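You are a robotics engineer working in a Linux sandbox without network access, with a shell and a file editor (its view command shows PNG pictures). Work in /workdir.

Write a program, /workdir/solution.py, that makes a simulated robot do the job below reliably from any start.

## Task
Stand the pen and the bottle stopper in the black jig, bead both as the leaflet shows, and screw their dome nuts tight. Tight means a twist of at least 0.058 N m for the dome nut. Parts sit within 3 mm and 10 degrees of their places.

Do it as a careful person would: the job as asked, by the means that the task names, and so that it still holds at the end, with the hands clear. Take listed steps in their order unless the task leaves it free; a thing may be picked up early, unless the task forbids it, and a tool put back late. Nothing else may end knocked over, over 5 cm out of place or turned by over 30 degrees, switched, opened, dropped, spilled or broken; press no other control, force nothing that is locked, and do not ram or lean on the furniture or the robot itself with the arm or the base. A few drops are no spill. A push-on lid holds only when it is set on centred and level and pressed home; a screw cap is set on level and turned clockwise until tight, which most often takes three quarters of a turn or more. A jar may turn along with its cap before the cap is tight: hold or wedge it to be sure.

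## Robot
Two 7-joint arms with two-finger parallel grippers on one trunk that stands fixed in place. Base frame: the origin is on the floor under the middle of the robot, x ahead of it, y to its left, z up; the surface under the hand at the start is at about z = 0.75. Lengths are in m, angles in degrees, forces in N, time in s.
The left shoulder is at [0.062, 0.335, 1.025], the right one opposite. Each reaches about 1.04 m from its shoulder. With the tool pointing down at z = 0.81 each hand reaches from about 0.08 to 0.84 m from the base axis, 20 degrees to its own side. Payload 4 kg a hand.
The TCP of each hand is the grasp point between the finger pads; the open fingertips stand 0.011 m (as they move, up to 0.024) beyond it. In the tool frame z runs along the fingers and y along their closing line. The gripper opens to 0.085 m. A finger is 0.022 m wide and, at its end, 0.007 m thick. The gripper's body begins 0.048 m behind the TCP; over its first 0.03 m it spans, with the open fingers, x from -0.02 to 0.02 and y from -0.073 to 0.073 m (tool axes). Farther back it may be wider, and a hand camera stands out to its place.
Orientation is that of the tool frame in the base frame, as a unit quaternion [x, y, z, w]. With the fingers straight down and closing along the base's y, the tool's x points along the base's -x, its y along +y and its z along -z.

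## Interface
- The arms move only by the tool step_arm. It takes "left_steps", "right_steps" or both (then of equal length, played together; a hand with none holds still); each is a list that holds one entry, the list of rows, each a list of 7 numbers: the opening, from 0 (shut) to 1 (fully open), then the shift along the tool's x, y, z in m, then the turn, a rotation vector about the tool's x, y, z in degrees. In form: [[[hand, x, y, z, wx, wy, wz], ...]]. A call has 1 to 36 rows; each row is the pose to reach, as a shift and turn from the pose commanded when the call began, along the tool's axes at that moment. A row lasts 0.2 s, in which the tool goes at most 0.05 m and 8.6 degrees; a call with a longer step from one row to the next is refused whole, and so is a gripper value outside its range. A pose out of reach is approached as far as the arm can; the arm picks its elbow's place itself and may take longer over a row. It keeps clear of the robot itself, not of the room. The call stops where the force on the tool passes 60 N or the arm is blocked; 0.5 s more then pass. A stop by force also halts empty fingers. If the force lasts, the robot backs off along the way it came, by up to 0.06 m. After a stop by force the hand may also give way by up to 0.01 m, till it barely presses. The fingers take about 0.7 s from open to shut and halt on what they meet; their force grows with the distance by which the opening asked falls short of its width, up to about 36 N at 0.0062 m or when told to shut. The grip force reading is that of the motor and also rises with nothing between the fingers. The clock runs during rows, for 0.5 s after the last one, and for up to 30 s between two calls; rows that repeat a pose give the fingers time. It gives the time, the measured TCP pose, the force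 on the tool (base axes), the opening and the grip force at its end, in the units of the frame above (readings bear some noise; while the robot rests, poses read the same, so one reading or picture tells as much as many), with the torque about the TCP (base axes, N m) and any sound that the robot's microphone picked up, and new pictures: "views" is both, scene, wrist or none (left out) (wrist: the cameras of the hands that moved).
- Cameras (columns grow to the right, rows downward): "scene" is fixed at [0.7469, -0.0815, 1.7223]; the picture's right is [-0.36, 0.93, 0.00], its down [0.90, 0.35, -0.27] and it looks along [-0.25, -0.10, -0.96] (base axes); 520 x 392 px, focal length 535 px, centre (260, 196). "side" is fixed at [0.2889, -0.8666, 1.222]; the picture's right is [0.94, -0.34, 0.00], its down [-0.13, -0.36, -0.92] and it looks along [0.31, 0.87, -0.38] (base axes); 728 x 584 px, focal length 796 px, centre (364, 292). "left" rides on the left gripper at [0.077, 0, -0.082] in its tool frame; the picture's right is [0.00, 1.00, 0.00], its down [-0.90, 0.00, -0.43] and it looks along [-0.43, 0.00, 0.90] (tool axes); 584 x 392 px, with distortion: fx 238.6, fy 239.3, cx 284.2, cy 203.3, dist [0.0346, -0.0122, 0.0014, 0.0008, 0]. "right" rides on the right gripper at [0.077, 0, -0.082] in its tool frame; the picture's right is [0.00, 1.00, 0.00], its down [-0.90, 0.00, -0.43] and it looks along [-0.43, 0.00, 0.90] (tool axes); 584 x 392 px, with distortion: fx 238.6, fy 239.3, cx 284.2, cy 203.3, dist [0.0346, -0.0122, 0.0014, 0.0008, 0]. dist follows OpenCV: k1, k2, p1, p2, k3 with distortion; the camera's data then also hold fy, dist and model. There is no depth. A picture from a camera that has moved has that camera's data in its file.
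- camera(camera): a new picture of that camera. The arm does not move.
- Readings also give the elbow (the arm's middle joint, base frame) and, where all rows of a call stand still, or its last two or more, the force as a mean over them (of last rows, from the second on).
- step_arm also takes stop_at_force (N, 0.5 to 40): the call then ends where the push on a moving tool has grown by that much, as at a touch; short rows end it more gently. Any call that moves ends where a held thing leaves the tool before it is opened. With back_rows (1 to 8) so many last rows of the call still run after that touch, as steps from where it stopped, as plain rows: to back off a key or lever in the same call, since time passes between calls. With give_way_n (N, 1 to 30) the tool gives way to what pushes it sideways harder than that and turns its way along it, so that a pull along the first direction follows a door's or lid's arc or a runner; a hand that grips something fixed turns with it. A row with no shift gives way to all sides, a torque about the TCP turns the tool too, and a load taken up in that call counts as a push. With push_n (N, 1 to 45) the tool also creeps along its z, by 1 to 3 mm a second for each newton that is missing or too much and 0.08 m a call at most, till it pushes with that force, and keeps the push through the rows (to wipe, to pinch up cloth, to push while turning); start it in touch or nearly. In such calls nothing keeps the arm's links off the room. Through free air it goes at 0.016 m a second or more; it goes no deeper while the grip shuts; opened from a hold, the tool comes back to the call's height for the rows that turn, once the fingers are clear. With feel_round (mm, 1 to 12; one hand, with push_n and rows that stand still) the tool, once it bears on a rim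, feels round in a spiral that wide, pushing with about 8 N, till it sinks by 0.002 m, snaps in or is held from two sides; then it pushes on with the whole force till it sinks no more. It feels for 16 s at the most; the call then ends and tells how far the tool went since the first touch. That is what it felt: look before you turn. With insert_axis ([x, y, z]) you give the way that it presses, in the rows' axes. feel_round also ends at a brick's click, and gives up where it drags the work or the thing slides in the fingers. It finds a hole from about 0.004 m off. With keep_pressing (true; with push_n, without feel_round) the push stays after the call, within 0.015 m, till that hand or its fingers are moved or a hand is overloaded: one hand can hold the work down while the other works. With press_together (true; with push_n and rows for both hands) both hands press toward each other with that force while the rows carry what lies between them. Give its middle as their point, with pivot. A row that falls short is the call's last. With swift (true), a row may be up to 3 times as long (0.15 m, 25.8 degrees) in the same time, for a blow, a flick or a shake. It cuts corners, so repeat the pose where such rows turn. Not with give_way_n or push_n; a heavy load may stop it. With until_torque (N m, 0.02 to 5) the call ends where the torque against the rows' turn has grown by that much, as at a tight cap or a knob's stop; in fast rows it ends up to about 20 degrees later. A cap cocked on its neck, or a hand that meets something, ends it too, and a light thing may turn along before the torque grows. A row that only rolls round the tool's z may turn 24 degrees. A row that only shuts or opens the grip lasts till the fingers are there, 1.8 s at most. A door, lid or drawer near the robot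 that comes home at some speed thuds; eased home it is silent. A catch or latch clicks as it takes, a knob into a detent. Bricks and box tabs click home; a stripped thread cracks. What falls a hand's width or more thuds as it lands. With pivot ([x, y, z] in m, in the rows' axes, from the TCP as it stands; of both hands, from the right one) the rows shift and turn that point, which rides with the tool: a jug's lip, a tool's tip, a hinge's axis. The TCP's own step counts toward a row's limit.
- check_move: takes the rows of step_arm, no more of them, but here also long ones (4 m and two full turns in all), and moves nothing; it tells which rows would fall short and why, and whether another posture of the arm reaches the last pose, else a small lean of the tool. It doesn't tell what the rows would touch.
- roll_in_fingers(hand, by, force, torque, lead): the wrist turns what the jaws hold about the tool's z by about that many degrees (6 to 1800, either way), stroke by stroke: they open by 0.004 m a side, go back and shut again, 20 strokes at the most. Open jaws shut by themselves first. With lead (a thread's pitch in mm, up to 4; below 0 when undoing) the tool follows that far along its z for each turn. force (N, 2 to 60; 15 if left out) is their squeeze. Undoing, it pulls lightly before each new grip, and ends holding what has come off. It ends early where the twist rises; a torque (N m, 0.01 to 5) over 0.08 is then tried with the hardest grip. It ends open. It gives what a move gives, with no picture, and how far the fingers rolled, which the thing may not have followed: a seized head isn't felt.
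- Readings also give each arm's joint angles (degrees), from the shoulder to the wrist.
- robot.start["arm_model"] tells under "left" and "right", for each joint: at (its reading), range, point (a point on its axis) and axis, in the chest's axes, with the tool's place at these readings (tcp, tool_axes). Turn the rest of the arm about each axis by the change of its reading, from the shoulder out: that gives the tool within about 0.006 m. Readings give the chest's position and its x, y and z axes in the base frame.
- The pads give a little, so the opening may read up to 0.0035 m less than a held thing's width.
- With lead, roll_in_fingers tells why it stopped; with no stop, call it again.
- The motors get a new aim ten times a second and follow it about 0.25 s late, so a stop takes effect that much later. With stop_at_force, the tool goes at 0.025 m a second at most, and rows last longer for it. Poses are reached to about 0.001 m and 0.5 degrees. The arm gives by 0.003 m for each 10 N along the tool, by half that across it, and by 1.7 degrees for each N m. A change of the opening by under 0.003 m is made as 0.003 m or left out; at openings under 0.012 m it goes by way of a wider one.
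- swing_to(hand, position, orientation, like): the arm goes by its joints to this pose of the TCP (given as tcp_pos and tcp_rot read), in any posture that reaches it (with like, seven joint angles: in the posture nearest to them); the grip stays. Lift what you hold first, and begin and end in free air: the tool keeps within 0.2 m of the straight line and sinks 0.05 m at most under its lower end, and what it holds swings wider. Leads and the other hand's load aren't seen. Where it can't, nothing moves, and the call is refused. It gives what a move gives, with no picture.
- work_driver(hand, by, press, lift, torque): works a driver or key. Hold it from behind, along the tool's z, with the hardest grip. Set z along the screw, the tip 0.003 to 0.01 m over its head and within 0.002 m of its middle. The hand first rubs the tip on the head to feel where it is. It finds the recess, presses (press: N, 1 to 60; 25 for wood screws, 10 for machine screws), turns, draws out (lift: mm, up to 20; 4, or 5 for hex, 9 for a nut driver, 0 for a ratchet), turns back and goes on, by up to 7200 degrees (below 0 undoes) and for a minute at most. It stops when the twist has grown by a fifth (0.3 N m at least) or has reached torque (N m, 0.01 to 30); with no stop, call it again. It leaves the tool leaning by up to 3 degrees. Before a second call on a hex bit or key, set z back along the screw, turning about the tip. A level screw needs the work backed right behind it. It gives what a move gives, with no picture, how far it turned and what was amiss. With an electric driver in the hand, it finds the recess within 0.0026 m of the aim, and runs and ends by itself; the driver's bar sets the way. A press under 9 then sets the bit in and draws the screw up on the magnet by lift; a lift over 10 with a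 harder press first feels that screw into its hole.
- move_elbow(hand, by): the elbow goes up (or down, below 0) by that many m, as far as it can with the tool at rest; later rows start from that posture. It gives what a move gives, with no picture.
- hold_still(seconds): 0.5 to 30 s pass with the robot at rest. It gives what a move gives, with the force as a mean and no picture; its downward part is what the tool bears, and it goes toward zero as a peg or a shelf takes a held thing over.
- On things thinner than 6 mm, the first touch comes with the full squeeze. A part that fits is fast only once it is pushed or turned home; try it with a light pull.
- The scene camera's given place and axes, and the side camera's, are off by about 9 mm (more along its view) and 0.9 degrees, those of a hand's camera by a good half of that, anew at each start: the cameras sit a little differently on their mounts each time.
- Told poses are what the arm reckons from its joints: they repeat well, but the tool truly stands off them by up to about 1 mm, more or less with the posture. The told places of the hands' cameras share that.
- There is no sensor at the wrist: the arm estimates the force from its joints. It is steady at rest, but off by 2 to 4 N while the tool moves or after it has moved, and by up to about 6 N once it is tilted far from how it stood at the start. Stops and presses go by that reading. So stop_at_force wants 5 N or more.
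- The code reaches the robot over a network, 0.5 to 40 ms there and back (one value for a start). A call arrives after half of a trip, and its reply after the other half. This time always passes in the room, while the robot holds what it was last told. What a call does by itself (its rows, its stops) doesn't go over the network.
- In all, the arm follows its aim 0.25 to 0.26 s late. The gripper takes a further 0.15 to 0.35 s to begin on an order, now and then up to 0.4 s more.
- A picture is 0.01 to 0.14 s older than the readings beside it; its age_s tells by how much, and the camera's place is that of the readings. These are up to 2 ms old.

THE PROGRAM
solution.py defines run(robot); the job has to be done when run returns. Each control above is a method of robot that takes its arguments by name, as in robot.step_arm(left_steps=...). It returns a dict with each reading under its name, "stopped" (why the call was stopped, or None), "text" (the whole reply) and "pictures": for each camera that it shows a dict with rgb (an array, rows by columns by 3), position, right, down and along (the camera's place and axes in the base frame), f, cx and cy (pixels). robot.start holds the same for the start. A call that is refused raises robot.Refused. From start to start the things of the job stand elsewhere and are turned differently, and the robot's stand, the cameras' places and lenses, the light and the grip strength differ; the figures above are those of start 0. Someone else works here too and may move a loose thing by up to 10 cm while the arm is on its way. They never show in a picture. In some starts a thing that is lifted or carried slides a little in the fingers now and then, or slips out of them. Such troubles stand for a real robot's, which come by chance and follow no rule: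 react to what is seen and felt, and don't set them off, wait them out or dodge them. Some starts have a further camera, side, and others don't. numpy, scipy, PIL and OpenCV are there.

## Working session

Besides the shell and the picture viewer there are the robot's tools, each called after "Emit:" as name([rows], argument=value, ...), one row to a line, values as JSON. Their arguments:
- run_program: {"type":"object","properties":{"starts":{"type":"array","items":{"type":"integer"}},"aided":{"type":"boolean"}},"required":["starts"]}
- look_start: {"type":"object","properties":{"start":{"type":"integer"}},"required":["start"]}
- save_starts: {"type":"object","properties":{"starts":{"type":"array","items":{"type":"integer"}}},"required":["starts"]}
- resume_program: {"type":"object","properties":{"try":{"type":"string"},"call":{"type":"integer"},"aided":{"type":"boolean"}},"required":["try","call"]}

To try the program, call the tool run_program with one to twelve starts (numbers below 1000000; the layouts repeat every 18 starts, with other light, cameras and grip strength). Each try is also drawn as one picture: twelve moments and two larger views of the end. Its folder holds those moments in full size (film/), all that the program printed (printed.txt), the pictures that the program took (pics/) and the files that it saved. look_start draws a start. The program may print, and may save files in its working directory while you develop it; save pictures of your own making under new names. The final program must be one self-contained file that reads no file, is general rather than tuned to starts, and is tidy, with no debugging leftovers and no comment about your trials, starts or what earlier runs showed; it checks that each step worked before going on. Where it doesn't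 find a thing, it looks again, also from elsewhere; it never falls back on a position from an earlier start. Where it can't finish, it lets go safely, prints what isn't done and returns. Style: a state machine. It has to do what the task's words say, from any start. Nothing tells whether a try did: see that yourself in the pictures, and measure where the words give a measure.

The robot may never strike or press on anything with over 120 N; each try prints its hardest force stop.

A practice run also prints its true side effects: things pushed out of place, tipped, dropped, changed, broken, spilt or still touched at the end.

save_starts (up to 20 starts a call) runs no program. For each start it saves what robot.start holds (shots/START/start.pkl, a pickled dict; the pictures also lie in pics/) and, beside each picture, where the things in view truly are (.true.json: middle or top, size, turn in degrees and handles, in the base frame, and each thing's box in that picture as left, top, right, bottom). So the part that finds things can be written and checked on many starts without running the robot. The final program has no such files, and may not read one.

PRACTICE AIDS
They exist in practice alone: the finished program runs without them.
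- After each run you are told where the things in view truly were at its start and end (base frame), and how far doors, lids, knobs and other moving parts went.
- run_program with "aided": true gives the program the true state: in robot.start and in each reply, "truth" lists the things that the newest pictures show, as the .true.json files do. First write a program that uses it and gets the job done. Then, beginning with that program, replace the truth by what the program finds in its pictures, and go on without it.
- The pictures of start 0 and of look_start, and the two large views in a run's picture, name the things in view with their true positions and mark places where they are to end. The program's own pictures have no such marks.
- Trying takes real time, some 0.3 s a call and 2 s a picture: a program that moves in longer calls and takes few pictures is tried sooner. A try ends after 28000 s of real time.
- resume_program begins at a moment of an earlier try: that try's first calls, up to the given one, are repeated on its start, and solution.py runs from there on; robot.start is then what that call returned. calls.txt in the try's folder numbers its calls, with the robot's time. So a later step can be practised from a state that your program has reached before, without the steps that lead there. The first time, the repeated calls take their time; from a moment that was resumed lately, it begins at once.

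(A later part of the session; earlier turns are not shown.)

View /workdir/v/a.png

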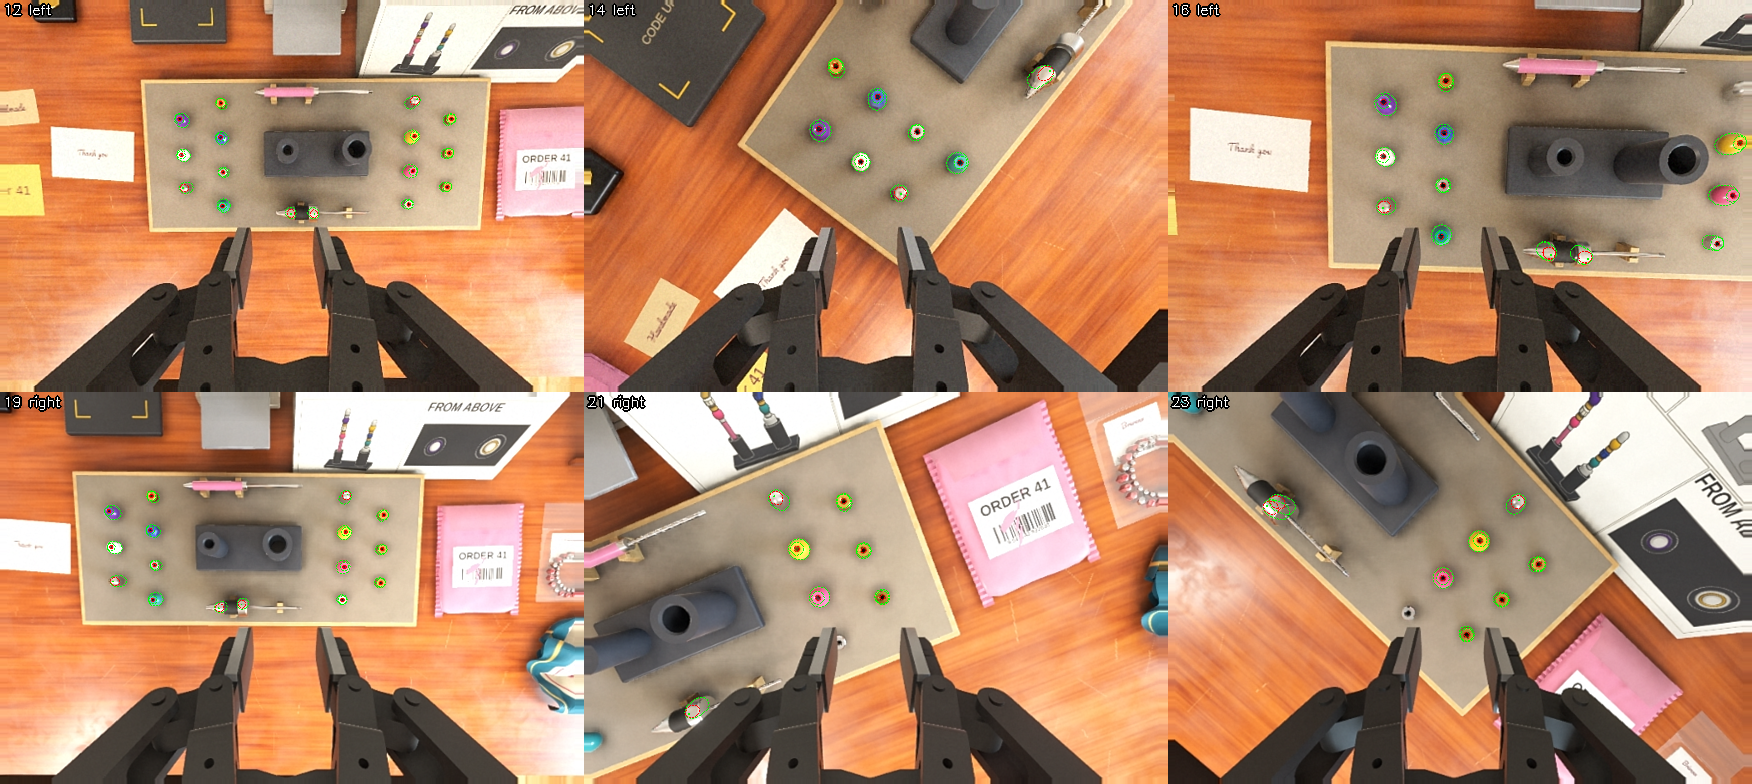

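```bash
cd /workdir; ls; wc -l src/*.py; cat src/a_base.py
```

```text
__pycache__
dev
pics
runs
shots
solution.py
src
src_old
start0
v
  283 src/a_base.py
  333 src/b_arm.py
  494 src/c_vision.py
  585 src/d_job.py
 1695 total
"""Stand the pen and the bottle stopper in the jig, bead them as the leaflet shows and screw on their dome nuts."""
from collections import Counter
from copy import copy
from dataclasses import dataclass, field, replace
from enum import Enum
from functools import cached_property
from itertools import product

import cv2
import numpy as np
from scipy import ndimage
from scipy.optimize import least_squares
from scipy.spatial.transform import Rotation

MM = 0.001
EX, EY, EZ = np.eye(3)

# ---------------------------------------------------------------- the job and the shapes of its things

TABLE = 0.750                 # height of the table top
MAT = TABLE + 0.026           # height of the mat in the tray
TRAY = (0.110, 0.250)         # half the tray's depth and width
PLATE = (0.030, 0.075)        # half the depth and width of the jig's plate
PLATE_TOP = MAT + 0.010
RESTED = MAT + 0.018          # height of the axis of a pen or stopper that lies on its rests
CRUISE = MAT + 0.222          # at this height a hand and its load clear all that stands in the jig

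LEAFLET = {"pen": ("pink", "gold", "white", "gold", "purple", "silver", "nut"),
           "stopper": ("silver", "teal", "gold", "blue", "gold", "yellow", "nut")}
TIGHT = 0.075                 # twist asked for at a dome nut, N m
PITCH = 0.7                   # of the rods' thread, mm


@dataclass(frozen=True)
class Shape:
    """A solid of revolution, made of convex pieces; each is a row of (place along the axis, radius) in mm."""
    pieces: tuple
    bore: float = 0.0         # radius of its hole
    capped: bool = False      # the hole is open at the foot alone

    @property
    def length(self):
        return self.pieces[-1][-1][0] * MM

    @property
    def width(self):
        return 2 * max(r for piece in self.pieces for _, r in piece) * MM


ROUND = Shape((tuple((7.5 + s, np.sqrt(9.4 ** 2 - s * s)) for s in np.linspace(-7.5, 7.5, 11)),), 2.3)
FACETED = Shape((((0, 5.3), (4, 8.3), (10, 8.3), (14, 5.3)),), 2.3)
SPACER = Shape((((0, 6), (1, 6.9), (7, 6.9), (8, 6)),), 2.3)
NUT = Shape((((0, 7.5), (9.5, 7.5), (12, 7), (14.5, 5.5), (16.3, 3.2), (17, 0.5)),), 2.4, True)
PEN = Shape((((0, 1), (14, 5.5)), ((14, 5.5), (79, 5.5)), ((79, 5.5), (85, 5.5)), ((85, 2), (160, 2))))
STOPPER = Shape((((0, 2), (25, 9.5)), ((25, 9.5), (44, 9.5)), ((44, 12.5), (57, 12.5)), ((57, 2), (132, 2))))
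SHAPES = {"pink": ROUND, "teal": ROUND, "purple": ROUND, "yellow": ROUND, "white": FACETED, "blue": FACETED,
          "gold": SPACER, "silver": SPACER, "nut": NUT, "pen": PEN, "stopper": STOPPER}
BEADS = [kind for kind in SHAPES if kind not in LEAFLET]
# The colour of each part against that of the mat: the logarithms of brightness, red over green and blue over green.
TINTS = {"pink": (-0.14, 0.61, 0.39), "teal": (-0.27, -0.84, 0.15), "purple": (-0.23, 0.37, 0.93),
         "yellow": (-0.10, 0.08, -0.95), "white": (0.38, -0.08, 0.10), "blue": (-0.22, -0.38, 0.69),
         "gold": (-0.24, 0.14, -0.70), "silver": (0.05, -0.05, 0.08), "nut": (0.09, -0.03, 0.06),
         "pen": (0.25, 0.30, 0.33), "stopper": (-0.80, -0.05, 0.06)}


@dataclass(frozen=True)
class Socket:
    """How a pen or stopper is taken and how it stands in the jig."""
    side: float       # the socket's place along the plate
    radius: float
    bore: float
    top: float        # height of the socket's rim
    foot: float       # height of the standing part's point
    seat: float       # height at which the first bead rests
    grasp: float      # distance from the point to the foremost edge of the fingers
    bite: float       # how far the fingers reach under the lying part's axis
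    rests: tuple      # distances from the point to the rests on which the part lies at first
    squeeze: float    # the opening asked for to hold the standing part against turning


SOCKETS = {
    "pen": Socket(0.042, 0.014, 0.0056, MAT + 0.054, MAT + 0.010, MAT + 0.095, 0.0365, 0.010, (0.025, 0.073), 0.0),
    "stopper": Socket(-0.042, 0.018, 0.010, MAT + 0.0595, MAT + 0.014, MAT + 0.071, 0.0485, 0.013, (0.036, 0.103), 0.021),
}
HOLD = MAT + 0.074            # height at which a standing part is held against turning

# ---------------------------------------------------------------- geometry


def unit(v):
    v = np.asarray(v, float)
    return v / np.linalg.norm(v)


def flat(v):
    return np.array([v[0], v[1], 0.0])


def at(point, height):
    return np.array([point[0], point[1], height])


def turn(axis, degrees):
    x, y, z = unit(axis)
    cross = np.array([[0, -z, y], [z, 0, -x], [-y, x, 0]])
    angle = np.radians(degrees)
    return np.eye(3) + np.sin(angle) * cross + (1 - np.cos(angle)) * cross @ cross


def rotvec(matrix):
    return Rotation.from_matrix(matrix).as_rotvec(degrees=True)


def bearing(v):
    return np.degrees(np.arctan2(v[1], v[0]))


def angle_between(a, b):
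    return np.degrees(np.arccos(np.clip(unit(a) @ unit(b), -1, 1)))


def align(a, b):
    """The least turn that takes direction a to direction b."""
    return turn(np.cross(a, b + np.array([1e-9, 2e-9, 4e-9])), angle_between(a, b))


def lean(heading, tilt):
    """Tool axes with the fingers down, tilted forward along the heading, and the camera on the far side."""
    return turn(EZ, heading) @ turn(EY, -tilt) @ np.diag([1.0, -1.0, -1.0])


@dataclass(frozen=True)
class Pose:
    p: np.ndarray
    R: np.ndarray

    @staticmethod
    def putting(point, place, R):
        """The pose with these axes that brings a point of the tool frame to a place."""
        return Pose(place - R @ point, R)

    def world(self, points):
        return np.asarray(points) @ self.R.T + self.p

    def local(self, points):
        return (np.asarray(points) - self.p) @ self.R

    def moved(self, shift):
        return Pose(self.p + shift, self.R)

    def raised_to(self, height):
        return Pose(at(self.p, height), self.R)

    def gap_to(self, other):
        """The distance and the angle to another pose."""
        return np.linalg.norm(other.p - self.p), np.linalg.norm(rotvec(self.R.T @ other.R))

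    def near(self, other, distance, degrees):
        return np.all(np.less(self.gap_to(other), (distance, degrees)))

    def towards(self, other, step, degrees=8.0):
        """Evenly spaced poses from this one, left out, to the other."""
        twist = rotvec(self.R.T @ other.R)
        count = int(np.ceil(max(np.linalg.norm(other.p - self.p) / step, np.linalg.norm(twist) / degrees, 1e-6)))
        return [Pose(self.p + (other.p - self.p) * k / count,
                     self.R @ Rotation.from_rotvec(twist * k / count, degrees=True).as_matrix())
                for k in range(1, count + 1)]


UNMOVED = Pose(np.zeros(3), np.eye(3))


def trace(poses, step, degrees=8.0):
    return [pose for a, b in zip(poses, poses[1:]) for pose in a.towards(b, step, degrees)]


# ---------------------------------------------------------------- the arms

STROKE = 0.085                # the gripper's full opening
PAD = 0.011                   # half a finger's width
FINGERTIP = 0.0237            # how far the nearly shut fingers reach beyond the TCP
CORNER = np.array([-PAD, 0, FINGERTIP])  # the lowest edge of the fingers of a hand that leans forward


def hand_balls(opening):
    """Balls (x, y, z, radius) in the tool frame that stand for the hand."""
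    w = opening / 2
    half = [(x, w + 0.004, z, 0.005) for x in (-0.007, 0.007) for z in (0.019, 0.008, -0.004, -0.014)]
    half += [(x, w + 0.012, z, 0.009) for x in (-0.006, 0.006) for z in (-0.005, -0.022)]
    half += [(x, y, z, 0.012) for x in (-0.006, 0.006)
             for y, z in ((w + 0.022, -0.030), (0.044 + w / 2, -0.046), (0.050 + w / 3, -0.060), (0.056, -0.074))]
    half += [(0.011, 0.012 + w / 2, -0.052, 0.010), (-0.011, 0.012 + w / 2, -0.052, 0.010),
             (0, 0.016, -0.092, 0.030), (0.060, 0.025, -0.160, 0.025)]
    middle = [(0, 0, z, 0.044) for z in (-0.12, -0.16, -0.20, -0.25, -0.30)]
    middle += [(0.085, 0, -0.098, 0.027), (0.055, 0, -0.110, 0.015), (-0.050, 0, -0.120, 0.028)]
    return np.array(half + [(x, -y, z, r) for x, y, z, r in half] + middle)


class Chain:
    """Kinematics of one arm."""

    def __init__(self, start, name):
        model = start["arm_model"][name]
        axes, origin = np.array(start["chest axes"], float).T, np.array(start["chest position"], float)
        self.side = 1 if name == "left" else -1
        self.given, self.limits = np.array(model["at"], float), np.array(model["range"], float)
        self.points = np.array(model["point"]) @ axes.T + origin
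        self.axes = np.array([unit(axes @ a) for a in model["axis"]])
        self.tool = Pose(axes @ model["tcp"] + origin, axes @ np.array(model["tool_axes"]).T)
        self.upright, points, directions = self.forward(np.zeros(7))
        self.signs = np.sign(directions.sum(1))
        self.shoulder = points[1]
        self.links = np.diff([points[1, 2], points[3, 2], points[5, 2], self.upright.p[2]])

    def forward(self, joints):
        R, t, points, axes = np.eye(3), np.zeros(3), [], []
        for point, axis, angle in zip(self.points, self.axes, joints - self.given):
            points.append(R @ point + t)
            axes.append(R @ axis)
            M = turn(axis, angle)
            t, R = t + R @ (point - M @ point), R @ M
        return Pose(R @ self.tool.p + t, R @ self.tool.R), np.array(points), np.array(axes)

    def follow(self, pose, joints):
        """The joints with which the arm comes to a nearby pose, or None."""
        for _ in range(12):
            now, points, axes = self.forward(joints)
            error = np.r_[pose.p - now.p, np.radians(rotvec(pose.R @ now.R.T))]
            if np.abs(error).max() < 5e-4:
                return joints
            J = np.vstack([np.cross(axes, now.p - points).T, axes.T])
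            joints = joints + np.degrees(J.T @ np.linalg.solve(J @ J.T + 1e-5 * np.eye(6), error))
        return None

    def wrist(self, pose):
        return pose.p - self.links[2] * pose.R[:, 2] - self.shoulder

    def slack(self, pose):
        """How far the wrist is from being too far from the shoulder, or too near it or the trunk."""
        wrist = self.wrist(pose)
        distance = np.linalg.norm(wrist)
        return min(self.links[0] + self.links[1] - 0.007 - distance, distance - 0.27, wrist[0] - 0.14)

    def posture(self, pose, swivel, flip):
        """Joints for a pose, with the elbow swivelled outward from upright and the wrist bent one way or the other."""
        if self.slack(pose) < 0:
            return None
        wrist = self.wrist(pose)
        distance, line = np.linalg.norm(wrist), unit(wrist)
        along = (self.links[0] ** 2 - self.links[1] ** 2 + distance ** 2) / (2 * distance)
        out = turn(line, -self.side * swivel) @ unit(EZ - line * line[2])
        elbow = along * line + np.sqrt(self.links[0] ** 2 - along ** 2) * out
        joints = [bearing(elbow), angle_between(elbow, EZ)]
        M = turn(EZ, joints[0]) @ turn(EY, joints[1])
        forearm = M.T @ (wrist - elbow)
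        joints += [bearing(forearm), angle_between(forearm, EZ)]
        W = (M @ turn(EZ, joints[2]) @ turn(EY, joints[3])).T @ pose.R @ self.upright.R.T
        joints += [bearing(flip * W[:, 2]), flip * angle_between(W[:, 2], EZ), bearing(flip * W[2] * [-1, 1, 1])]
        return self.follow(pose, np.array(joints) * self.signs)

    def swivel(self, joints):
        points = self.forward(joints)[1]
        line = unit(points[5] - points[1])
        up, elbow = unit(EZ - line * line[2]), points[3] - points[1]
        return -self.side * np.degrees(np.arctan2(elbow @ np.cross(line, up), elbow @ up))

    def margin(self, joints):
        """Degrees to spare before a joint's end, a straight wrist, or an elbow too far in or down."""
        if joints is None:
            return -np.inf
        ends = np.minimum(joints - self.limits[:, 0], self.limits[:, 1] - joints)
        swivel = self.swivel(joints)
        return min(ends.min(), abs(joints[5]) - 5, swivel + 5, 85 - swivel)

    def path_margin(self, joints, poses):
        """The least margin along straight moves through the poses."""
        least = np.inf
        for pose in trace([self.forward(joints)[0], *poses], 0.04):
            joints = self.follow(pose, joints)
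            least = min(least, self.margin(joints))
            if least < 0:
                break
        return least
```

```bash
cd /workdir; cat src/b_arm.py
```

```text
class Trouble(Exception):
    """Something that keeps a step from being done."""


class Link:
    """The robot together with its latest readings."""

    def __init__(self, robot):
        self.robot, self.readings = robot, robot.start

    def call(self, control, **arguments):
        try:
            self.readings = getattr(self.robot, control)(**arguments)
        except self.robot.Refused as refusal:
            raise Trouble(f"{control} was refused: {refusal}") from refusal
        return self.readings

    def picture(self, camera):
        return self.robot.camera(camera=camera)["pictures"][camera]


class Arm:
    """One arm with its gripper and camera."""

    MARGIN = 8.0

    def __init__(self, link, bench, name):
        self.link, self.bench, self.name, self.partner = link, bench, name, None
        self.chain = Chain(link.robot.start, name)
        self.opening = min(self.width, STROKE)
        self.mount = UNMOVED
        self.home = Pose(at(self.chain.shoulder + [0.36, 0.065 * self.chain.side, 0], CRUISE + 0.05), lean(0, 20))

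    def reading(self, key):
        return self.link.readings[f"{self.name}_{key}"]

    @property
    def pose(self):
        return Pose(np.array(self.reading("tcp_pos"), float), Rotation.from_quat(self.reading("tcp_rot")).as_matrix())

    @property
    def joints(self):
        return np.array(self.reading("joint angles"), float)

    @property
    def width(self):
        return self.reading("gripper_width")

    @property
    def waiting(self):
        return self.pose.near(self.home, 0.01, 5)

    def heading(self, place):
        return bearing(place - self.chain.shoulder)

    def balls(self):
        """Centres and radii of balls that stand for the hand and the forearm."""
        hand, (elbow, wrist) = hand_balls(self.width), self.chain.forward(self.joints)[1][[3, 5]]
        return np.vstack([self.pose.world(hand[:, :3]), np.linspace(elbow, wrist, 7)]), np.r_[hand[:, 3], [0.05] * 7]

    def look(self):
        view = View(self.link.picture(self.name), self.mount, self.pose)
        for arm in (self, self.partner):
            view = view.covered(circle(centre, centre - view.pose.p, radius) for centre, radius in zip(*arm.balls()))
        return view

    def play(self, rows, **options):
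        """Run the rows; False if the arm was stopped."""
        rows = [[self.opening / STROKE, *map(float, row)] for row in rows]
        return not self.link.call("step_arm", **{f"{self.name}_steps": [rows]}, **options)["stopped"]

    def glide(self, poses, step, **options):
        """Go through the poses in straight lines; False if the arm was stopped on the way."""
        ahead = trace([self.pose, *poses], step)
        while ahead:
            origin, rows = self.pose, []
            ahead[:1] = origin.towards(ahead[0], step + 0.002, 8.4)
            while ahead and len(rows) < 35 and (not rows or np.linalg.norm(rows[-1][3:]) < 165):
                pose = ahead.pop(0)
                rows.append(np.r_[origin.local(pose.p), rotvec(origin.R.T @ pose.R)])
            if not self.play(rows + rows[-1:], **options):
                return False
            if not self.pose.near(pose, 0.006, 3):
                raise Trouble(f"the {self.name} arm falls short of its aim")
        return True

    def move(self, *poses, step=0.045):
        if not self.glide(poses, step):
            raise Trouble(f"the {self.name} arm was stopped: {self.link.readings['stopped']}")

    def settle(self, *poses):
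        """Move through the poses and take out what error is left at the last."""
        self.move(*poses, step=0.02)
        if not self.pose.near(poses[-1], 0.6 * MM, 1):
            self.move(poses[-1])

    def feel(self, pose, force=6):
        """Move gently towards the pose; True if something was touched on the way."""
        way = unit(pose.p - self.pose.p)
        return not self.glide([pose], 0.002, stop_at_force=force) or (pose.p - self.pose.p) @ way > 1.2 * MM

    def grip(self, opening):
        self.opening = opening
        self.play([np.zeros(6)] * 2)
        return self.width

    def swing(self, joints):
        """Go by the joints, in stretches short enough to keep to the straight way between the postures."""
        first = self.joints
        count = max(1, int(np.ceil(np.abs(joints - first).max() / 75)))
        for like in np.linspace(first, joints, count + 1)[1:]:
            pose = self.chain.forward(like)[0]
            try:
                stopped = self.link.call("swing_to", hand=self.name, position=pose.p.tolist(), like=like.tolist(),
                                         orientation=Rotation.from_matrix(pose.R).as_quat().tolist())["stopped"]
            except Trouble:
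                continue
            if stopped:
                raise Trouble(f"the {self.name} arm was stopped: {stopped}")
        return self.pose.near(pose, 0.01, 5)

    def high(self, pose, height=CRUISE):
        """The pose lifted to a height, and drawn back as far as it takes to be within reach."""
        pose = pose.raised_to(max(height, pose.p[2]))
        back = -unit(flat(self.chain.wrist(pose)))
        for distance in np.arange(0, 0.25, 0.005):
            if self.chain.slack(pose.moved(back * distance)) > 0.002:
                return pose.moved(back * distance)
        return pose

    def postures(self, path):
        """Postures at the path's first pose from which the rest can be followed, the easiest first."""
        if min(map(self.chain.slack, path)) < 0:
            return []
        found = []
        for swivel, flip in product((35, 50, 20, 65), (1, -1)):
            joints = self.chain.posture(path[0], swivel, flip)
            if self.chain.margin(joints) > self.MARGIN:
                margin = self.chain.path_margin(joints, path[1:])
                if margin > self.MARGIN:
                    found.append((np.abs(joints - self.joints).max() / 10 - min(margin, 25), joints))
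        return [joints for _, joints in sorted(found, key=lambda pair: pair[0])]

    def gates(self, pose):
        """Poses in free air, behind and above the given one, at which the arm may change its posture."""
        back = unit(flat(self.chain.shoulder - pose.p))
        gates = [pose.moved(back * behind + EZ * above) for behind, above in ((0.1, 0.05), (0.04, 0.08), (0, 0.08))]
        return [gate for gate in gates if self.chain.slack(gate) > 0] + [pose]

    def gap(self, poses):
        """The least gap between this hand, at these poses, and the bench or the other arm."""
        balls, (others, radii) = hand_balls(self.opening), self.partner.balls()
        gaps = [np.linalg.norm(pose.world(balls[:, :3])[:, None] - others, axis=2) - radii - balls[:, 3:] for pose in poses]
        return min(self.bench.clearance(poses, self.opening), np.min(gaps))

    def sweep_gap(self, joints):
        return self.gap([self.chain.forward(q)[0] for q in np.linspace(self.joints, joints, 20)])

    def can_glide(self, lift, path):
        return (lift.gap_to(path[0])[1] < 140 and self.gap(trace([lift, path[0]], 0.03)) > 0.01
                and self.chain.path_margin(self.joints, [lift, *path]) > self.MARGIN)

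    def travel(self, route, onward=()):
        """Go through free air to the route's first pose and along it, in a posture fit for what follows as well."""
        path = [*route, *onward]
        for by_way_of_home in (False, True):
            if by_way_of_home:
                self.retire()
            lift = self.high(self.pose)
            if self.can_glide(lift, path):
                return self.move(lift, *route)
            self.rise()
            for gate in self.gates(path[0]):
                for joints in self.postures([gate, *path]):
                    if self.sweep_gap(joints) > 0.03 and self.swing(joints):
                        return self.move(*route)
        raise Trouble(f"the {self.name} arm finds no way to its place")

    def rise(self):
        if self.pose.p[2] < CRUISE - 0.003:
            self.move(self.high(self.pose))

    def retire(self):
        """Go to the waiting place at the arm's own side."""
        if self.waiting:
            return
        if self.can_glide(self.high(self.pose), [self.home]):
            return self.move(self.high(self.pose), self.home)
        self.rise()
        joints = self.chain.posture(self.home, 35, 1)
        gates = [gate for gate in self.gates(self.pose) if self.chain.path_margin(self.joints, [gate]) > 0]
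        if self.sweep_gap(joints) < 0.08 and gates:
            self.move(gates[0])
        if not self.swing(joints):
            raise Trouble(f"the {self.name} arm can't get to its waiting place")


# ---------------------------------------------------------------- what is known of the bench


@dataclass(eq=False)
class Thing:
    """A part as it was seen: the middle of its foot or point, and the way its axis runs from there."""
    kind: str
    base: np.ndarray
    axis: np.ndarray = field(default_factory=lambda: EZ)
    score: float = 0.0

    @property
    def shape(self):
        return SHAPES[self.kind]

    @property
    def middle(self):
        return self.base + self.axis * self.shape.length / 2

    @property
    def upright(self):
        return self.axis[2] > 0.95

    def moved(self, shift):
        return replace(self, base=self.base + shift)

    def pivoted(self, centre, axis, degrees):
        R = turn(axis, degrees)
        return replace(self, base=centre + R @ (self.base - centre), axis=R @ self.axis)

    def inside(self, frame):
        """The same part, given in a frame."""
        return replace(self, base=frame.local(self.base), axis=self.axis @ frame.R)

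    def outside(self, frame):
        return replace(self, base=frame.world(self.base), axis=frame.R @ self.axis)

    def balls(self):
        """Balls (x, y, z, radius) along its axis."""
        return np.array([(*(self.base + self.axis * s * MM), r * MM) for piece in self.shape.pieces
                         for s, r in np.linspace(piece[0], piece[-1], 7)])

    def columns(self):
        """Upright cylinders (x, y, radius, top) that cover it."""
        if self.kind in BEADS:
            return [(*self.middle[:2], self.shape.width / 2, self.middle[2] + self.shape.width / 2)]
        return [(x, y, max(r, 0.005), z + r) for x, y, z, r in self.balls()]


@dataclass(eq=False)
class Post:
    """A socket of the jig and what stands in it."""
    name: str
    place: np.ndarray = None
    stands: bool = False
    beads: list = field(default_factory=list)
    tight: bool = False

    @property
    def socket(self):
        return SOCKETS[self.name]

    @property
    def tip(self):
        return self.socket.foot + SHAPES[self.name].length

    @property
    def seat(self):
        """Height at which the next bead comes to rest."""
        return self.socket.seat + sum(SHAPES[kind].length for kind in self.beads)

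    @property
    def missing(self):
        """The parts that are still to be put here, in their order."""
        return [self.name] * (not self.stands) + list(LEAFLET[self.name][len(self.beads):])

    def columns(self):
        columns = [(self.socket.radius, self.socket.top)]
        if self.stands:
            columns += [(SHAPES[self.name].width / 2 + MM, self.socket.seat), (0.004, self.tip)]
        if self.beads:
            columns += [(0.011, self.seat + 0.005)]
        return [(*self.place[:2], radius, top) for radius, top in columns]


class Bench:
    """The tray, the jig on it and the loose parts."""

    def __init__(self):
        self.tray = self.jig = None
        self.posts = {name: Post(name) for name in SOCKETS}
        self.loose = []
        self.rests = {}

    def set_jig(self, frame):
        self.jig = frame
        for post in self.posts.values():
            post.place = frame.world([0, post.socket.side, 0])

    def note_rests(self, thing):
        """A pen or stopper that lies level and high shows where its rests are."""
        if thing.kind not in self.rests and abs(thing.middle[2] - RESTED) < 0.004:
            across = np.cross(thing.axis, EZ) * thing.shape.width / 5
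            self.rests[thing.kind] = [(*(thing.base + thing.axis * s + across * k)[:2], 0.005, RESTED + 0.003)
                                      for s, k in product(SOCKETS[thing.kind].rests, range(-2, 3))]

    def ground(self, points):
        """Height of the plate, the mat or the table under the points."""
        def over(frame, half):
            return (np.abs(frame.local(points)[..., :2]) < half).all(-1)
        return np.select([over(self.jig, PLATE), over(self.tray, TRAY)], [PLATE_TOP, MAT], TABLE)

    def columns(self, without=()):
        """Upright cylinders (x, y, radius, top) that cover all that stands about."""
        columns = [column for thing in [*self.posts.values(), *self.loose] if thing not in without
                   for column in thing.columns()]
        return columns + [column for rest in self.rests.values() for column in rest]

    def clearance(self, poses, opening, without=(), load=None):
        """The least gap between a hand at these poses, with its load, and what stands about.

        The fingertips and the load may touch down.
        """
        balls = np.vstack([hand_balls(opening), load.balls()]) if load else hand_balls(opening)
        centres = np.concatenate([pose.world(balls[:, :3]) for pose in poses])
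        radii, soft = np.tile(balls[:, 3], len(poses)), np.tile(balls[:, 2] > -0.025, len(poses))
        if self.jig is None:
            return (centres[:, 2] - radii).min() - MAT - 0.07
        backdrop = TRAY[0] + np.minimum(0.41 * (centres[:, 2] - TABLE), 0.085) - self.tray.local(centres)[:, 0]
        ground = centres[:, 2] - self.ground(centres) + 0.02 * soft
        x, y, radius, top = np.array(self.columns(without)).reshape(-1, 4, 1).swapaxes(0, 1)
        aside, above = np.hypot(centres[:, 0] - x, centres[:, 1] - y) - radius, centres[:, 2] - top
        gaps = np.hypot(np.maximum(aside, 0), np.maximum(above, 0)) + np.minimum(np.maximum(aside, above), 0)
        return (np.vstack([backdrop, ground, gaps]) - radii).min()
```

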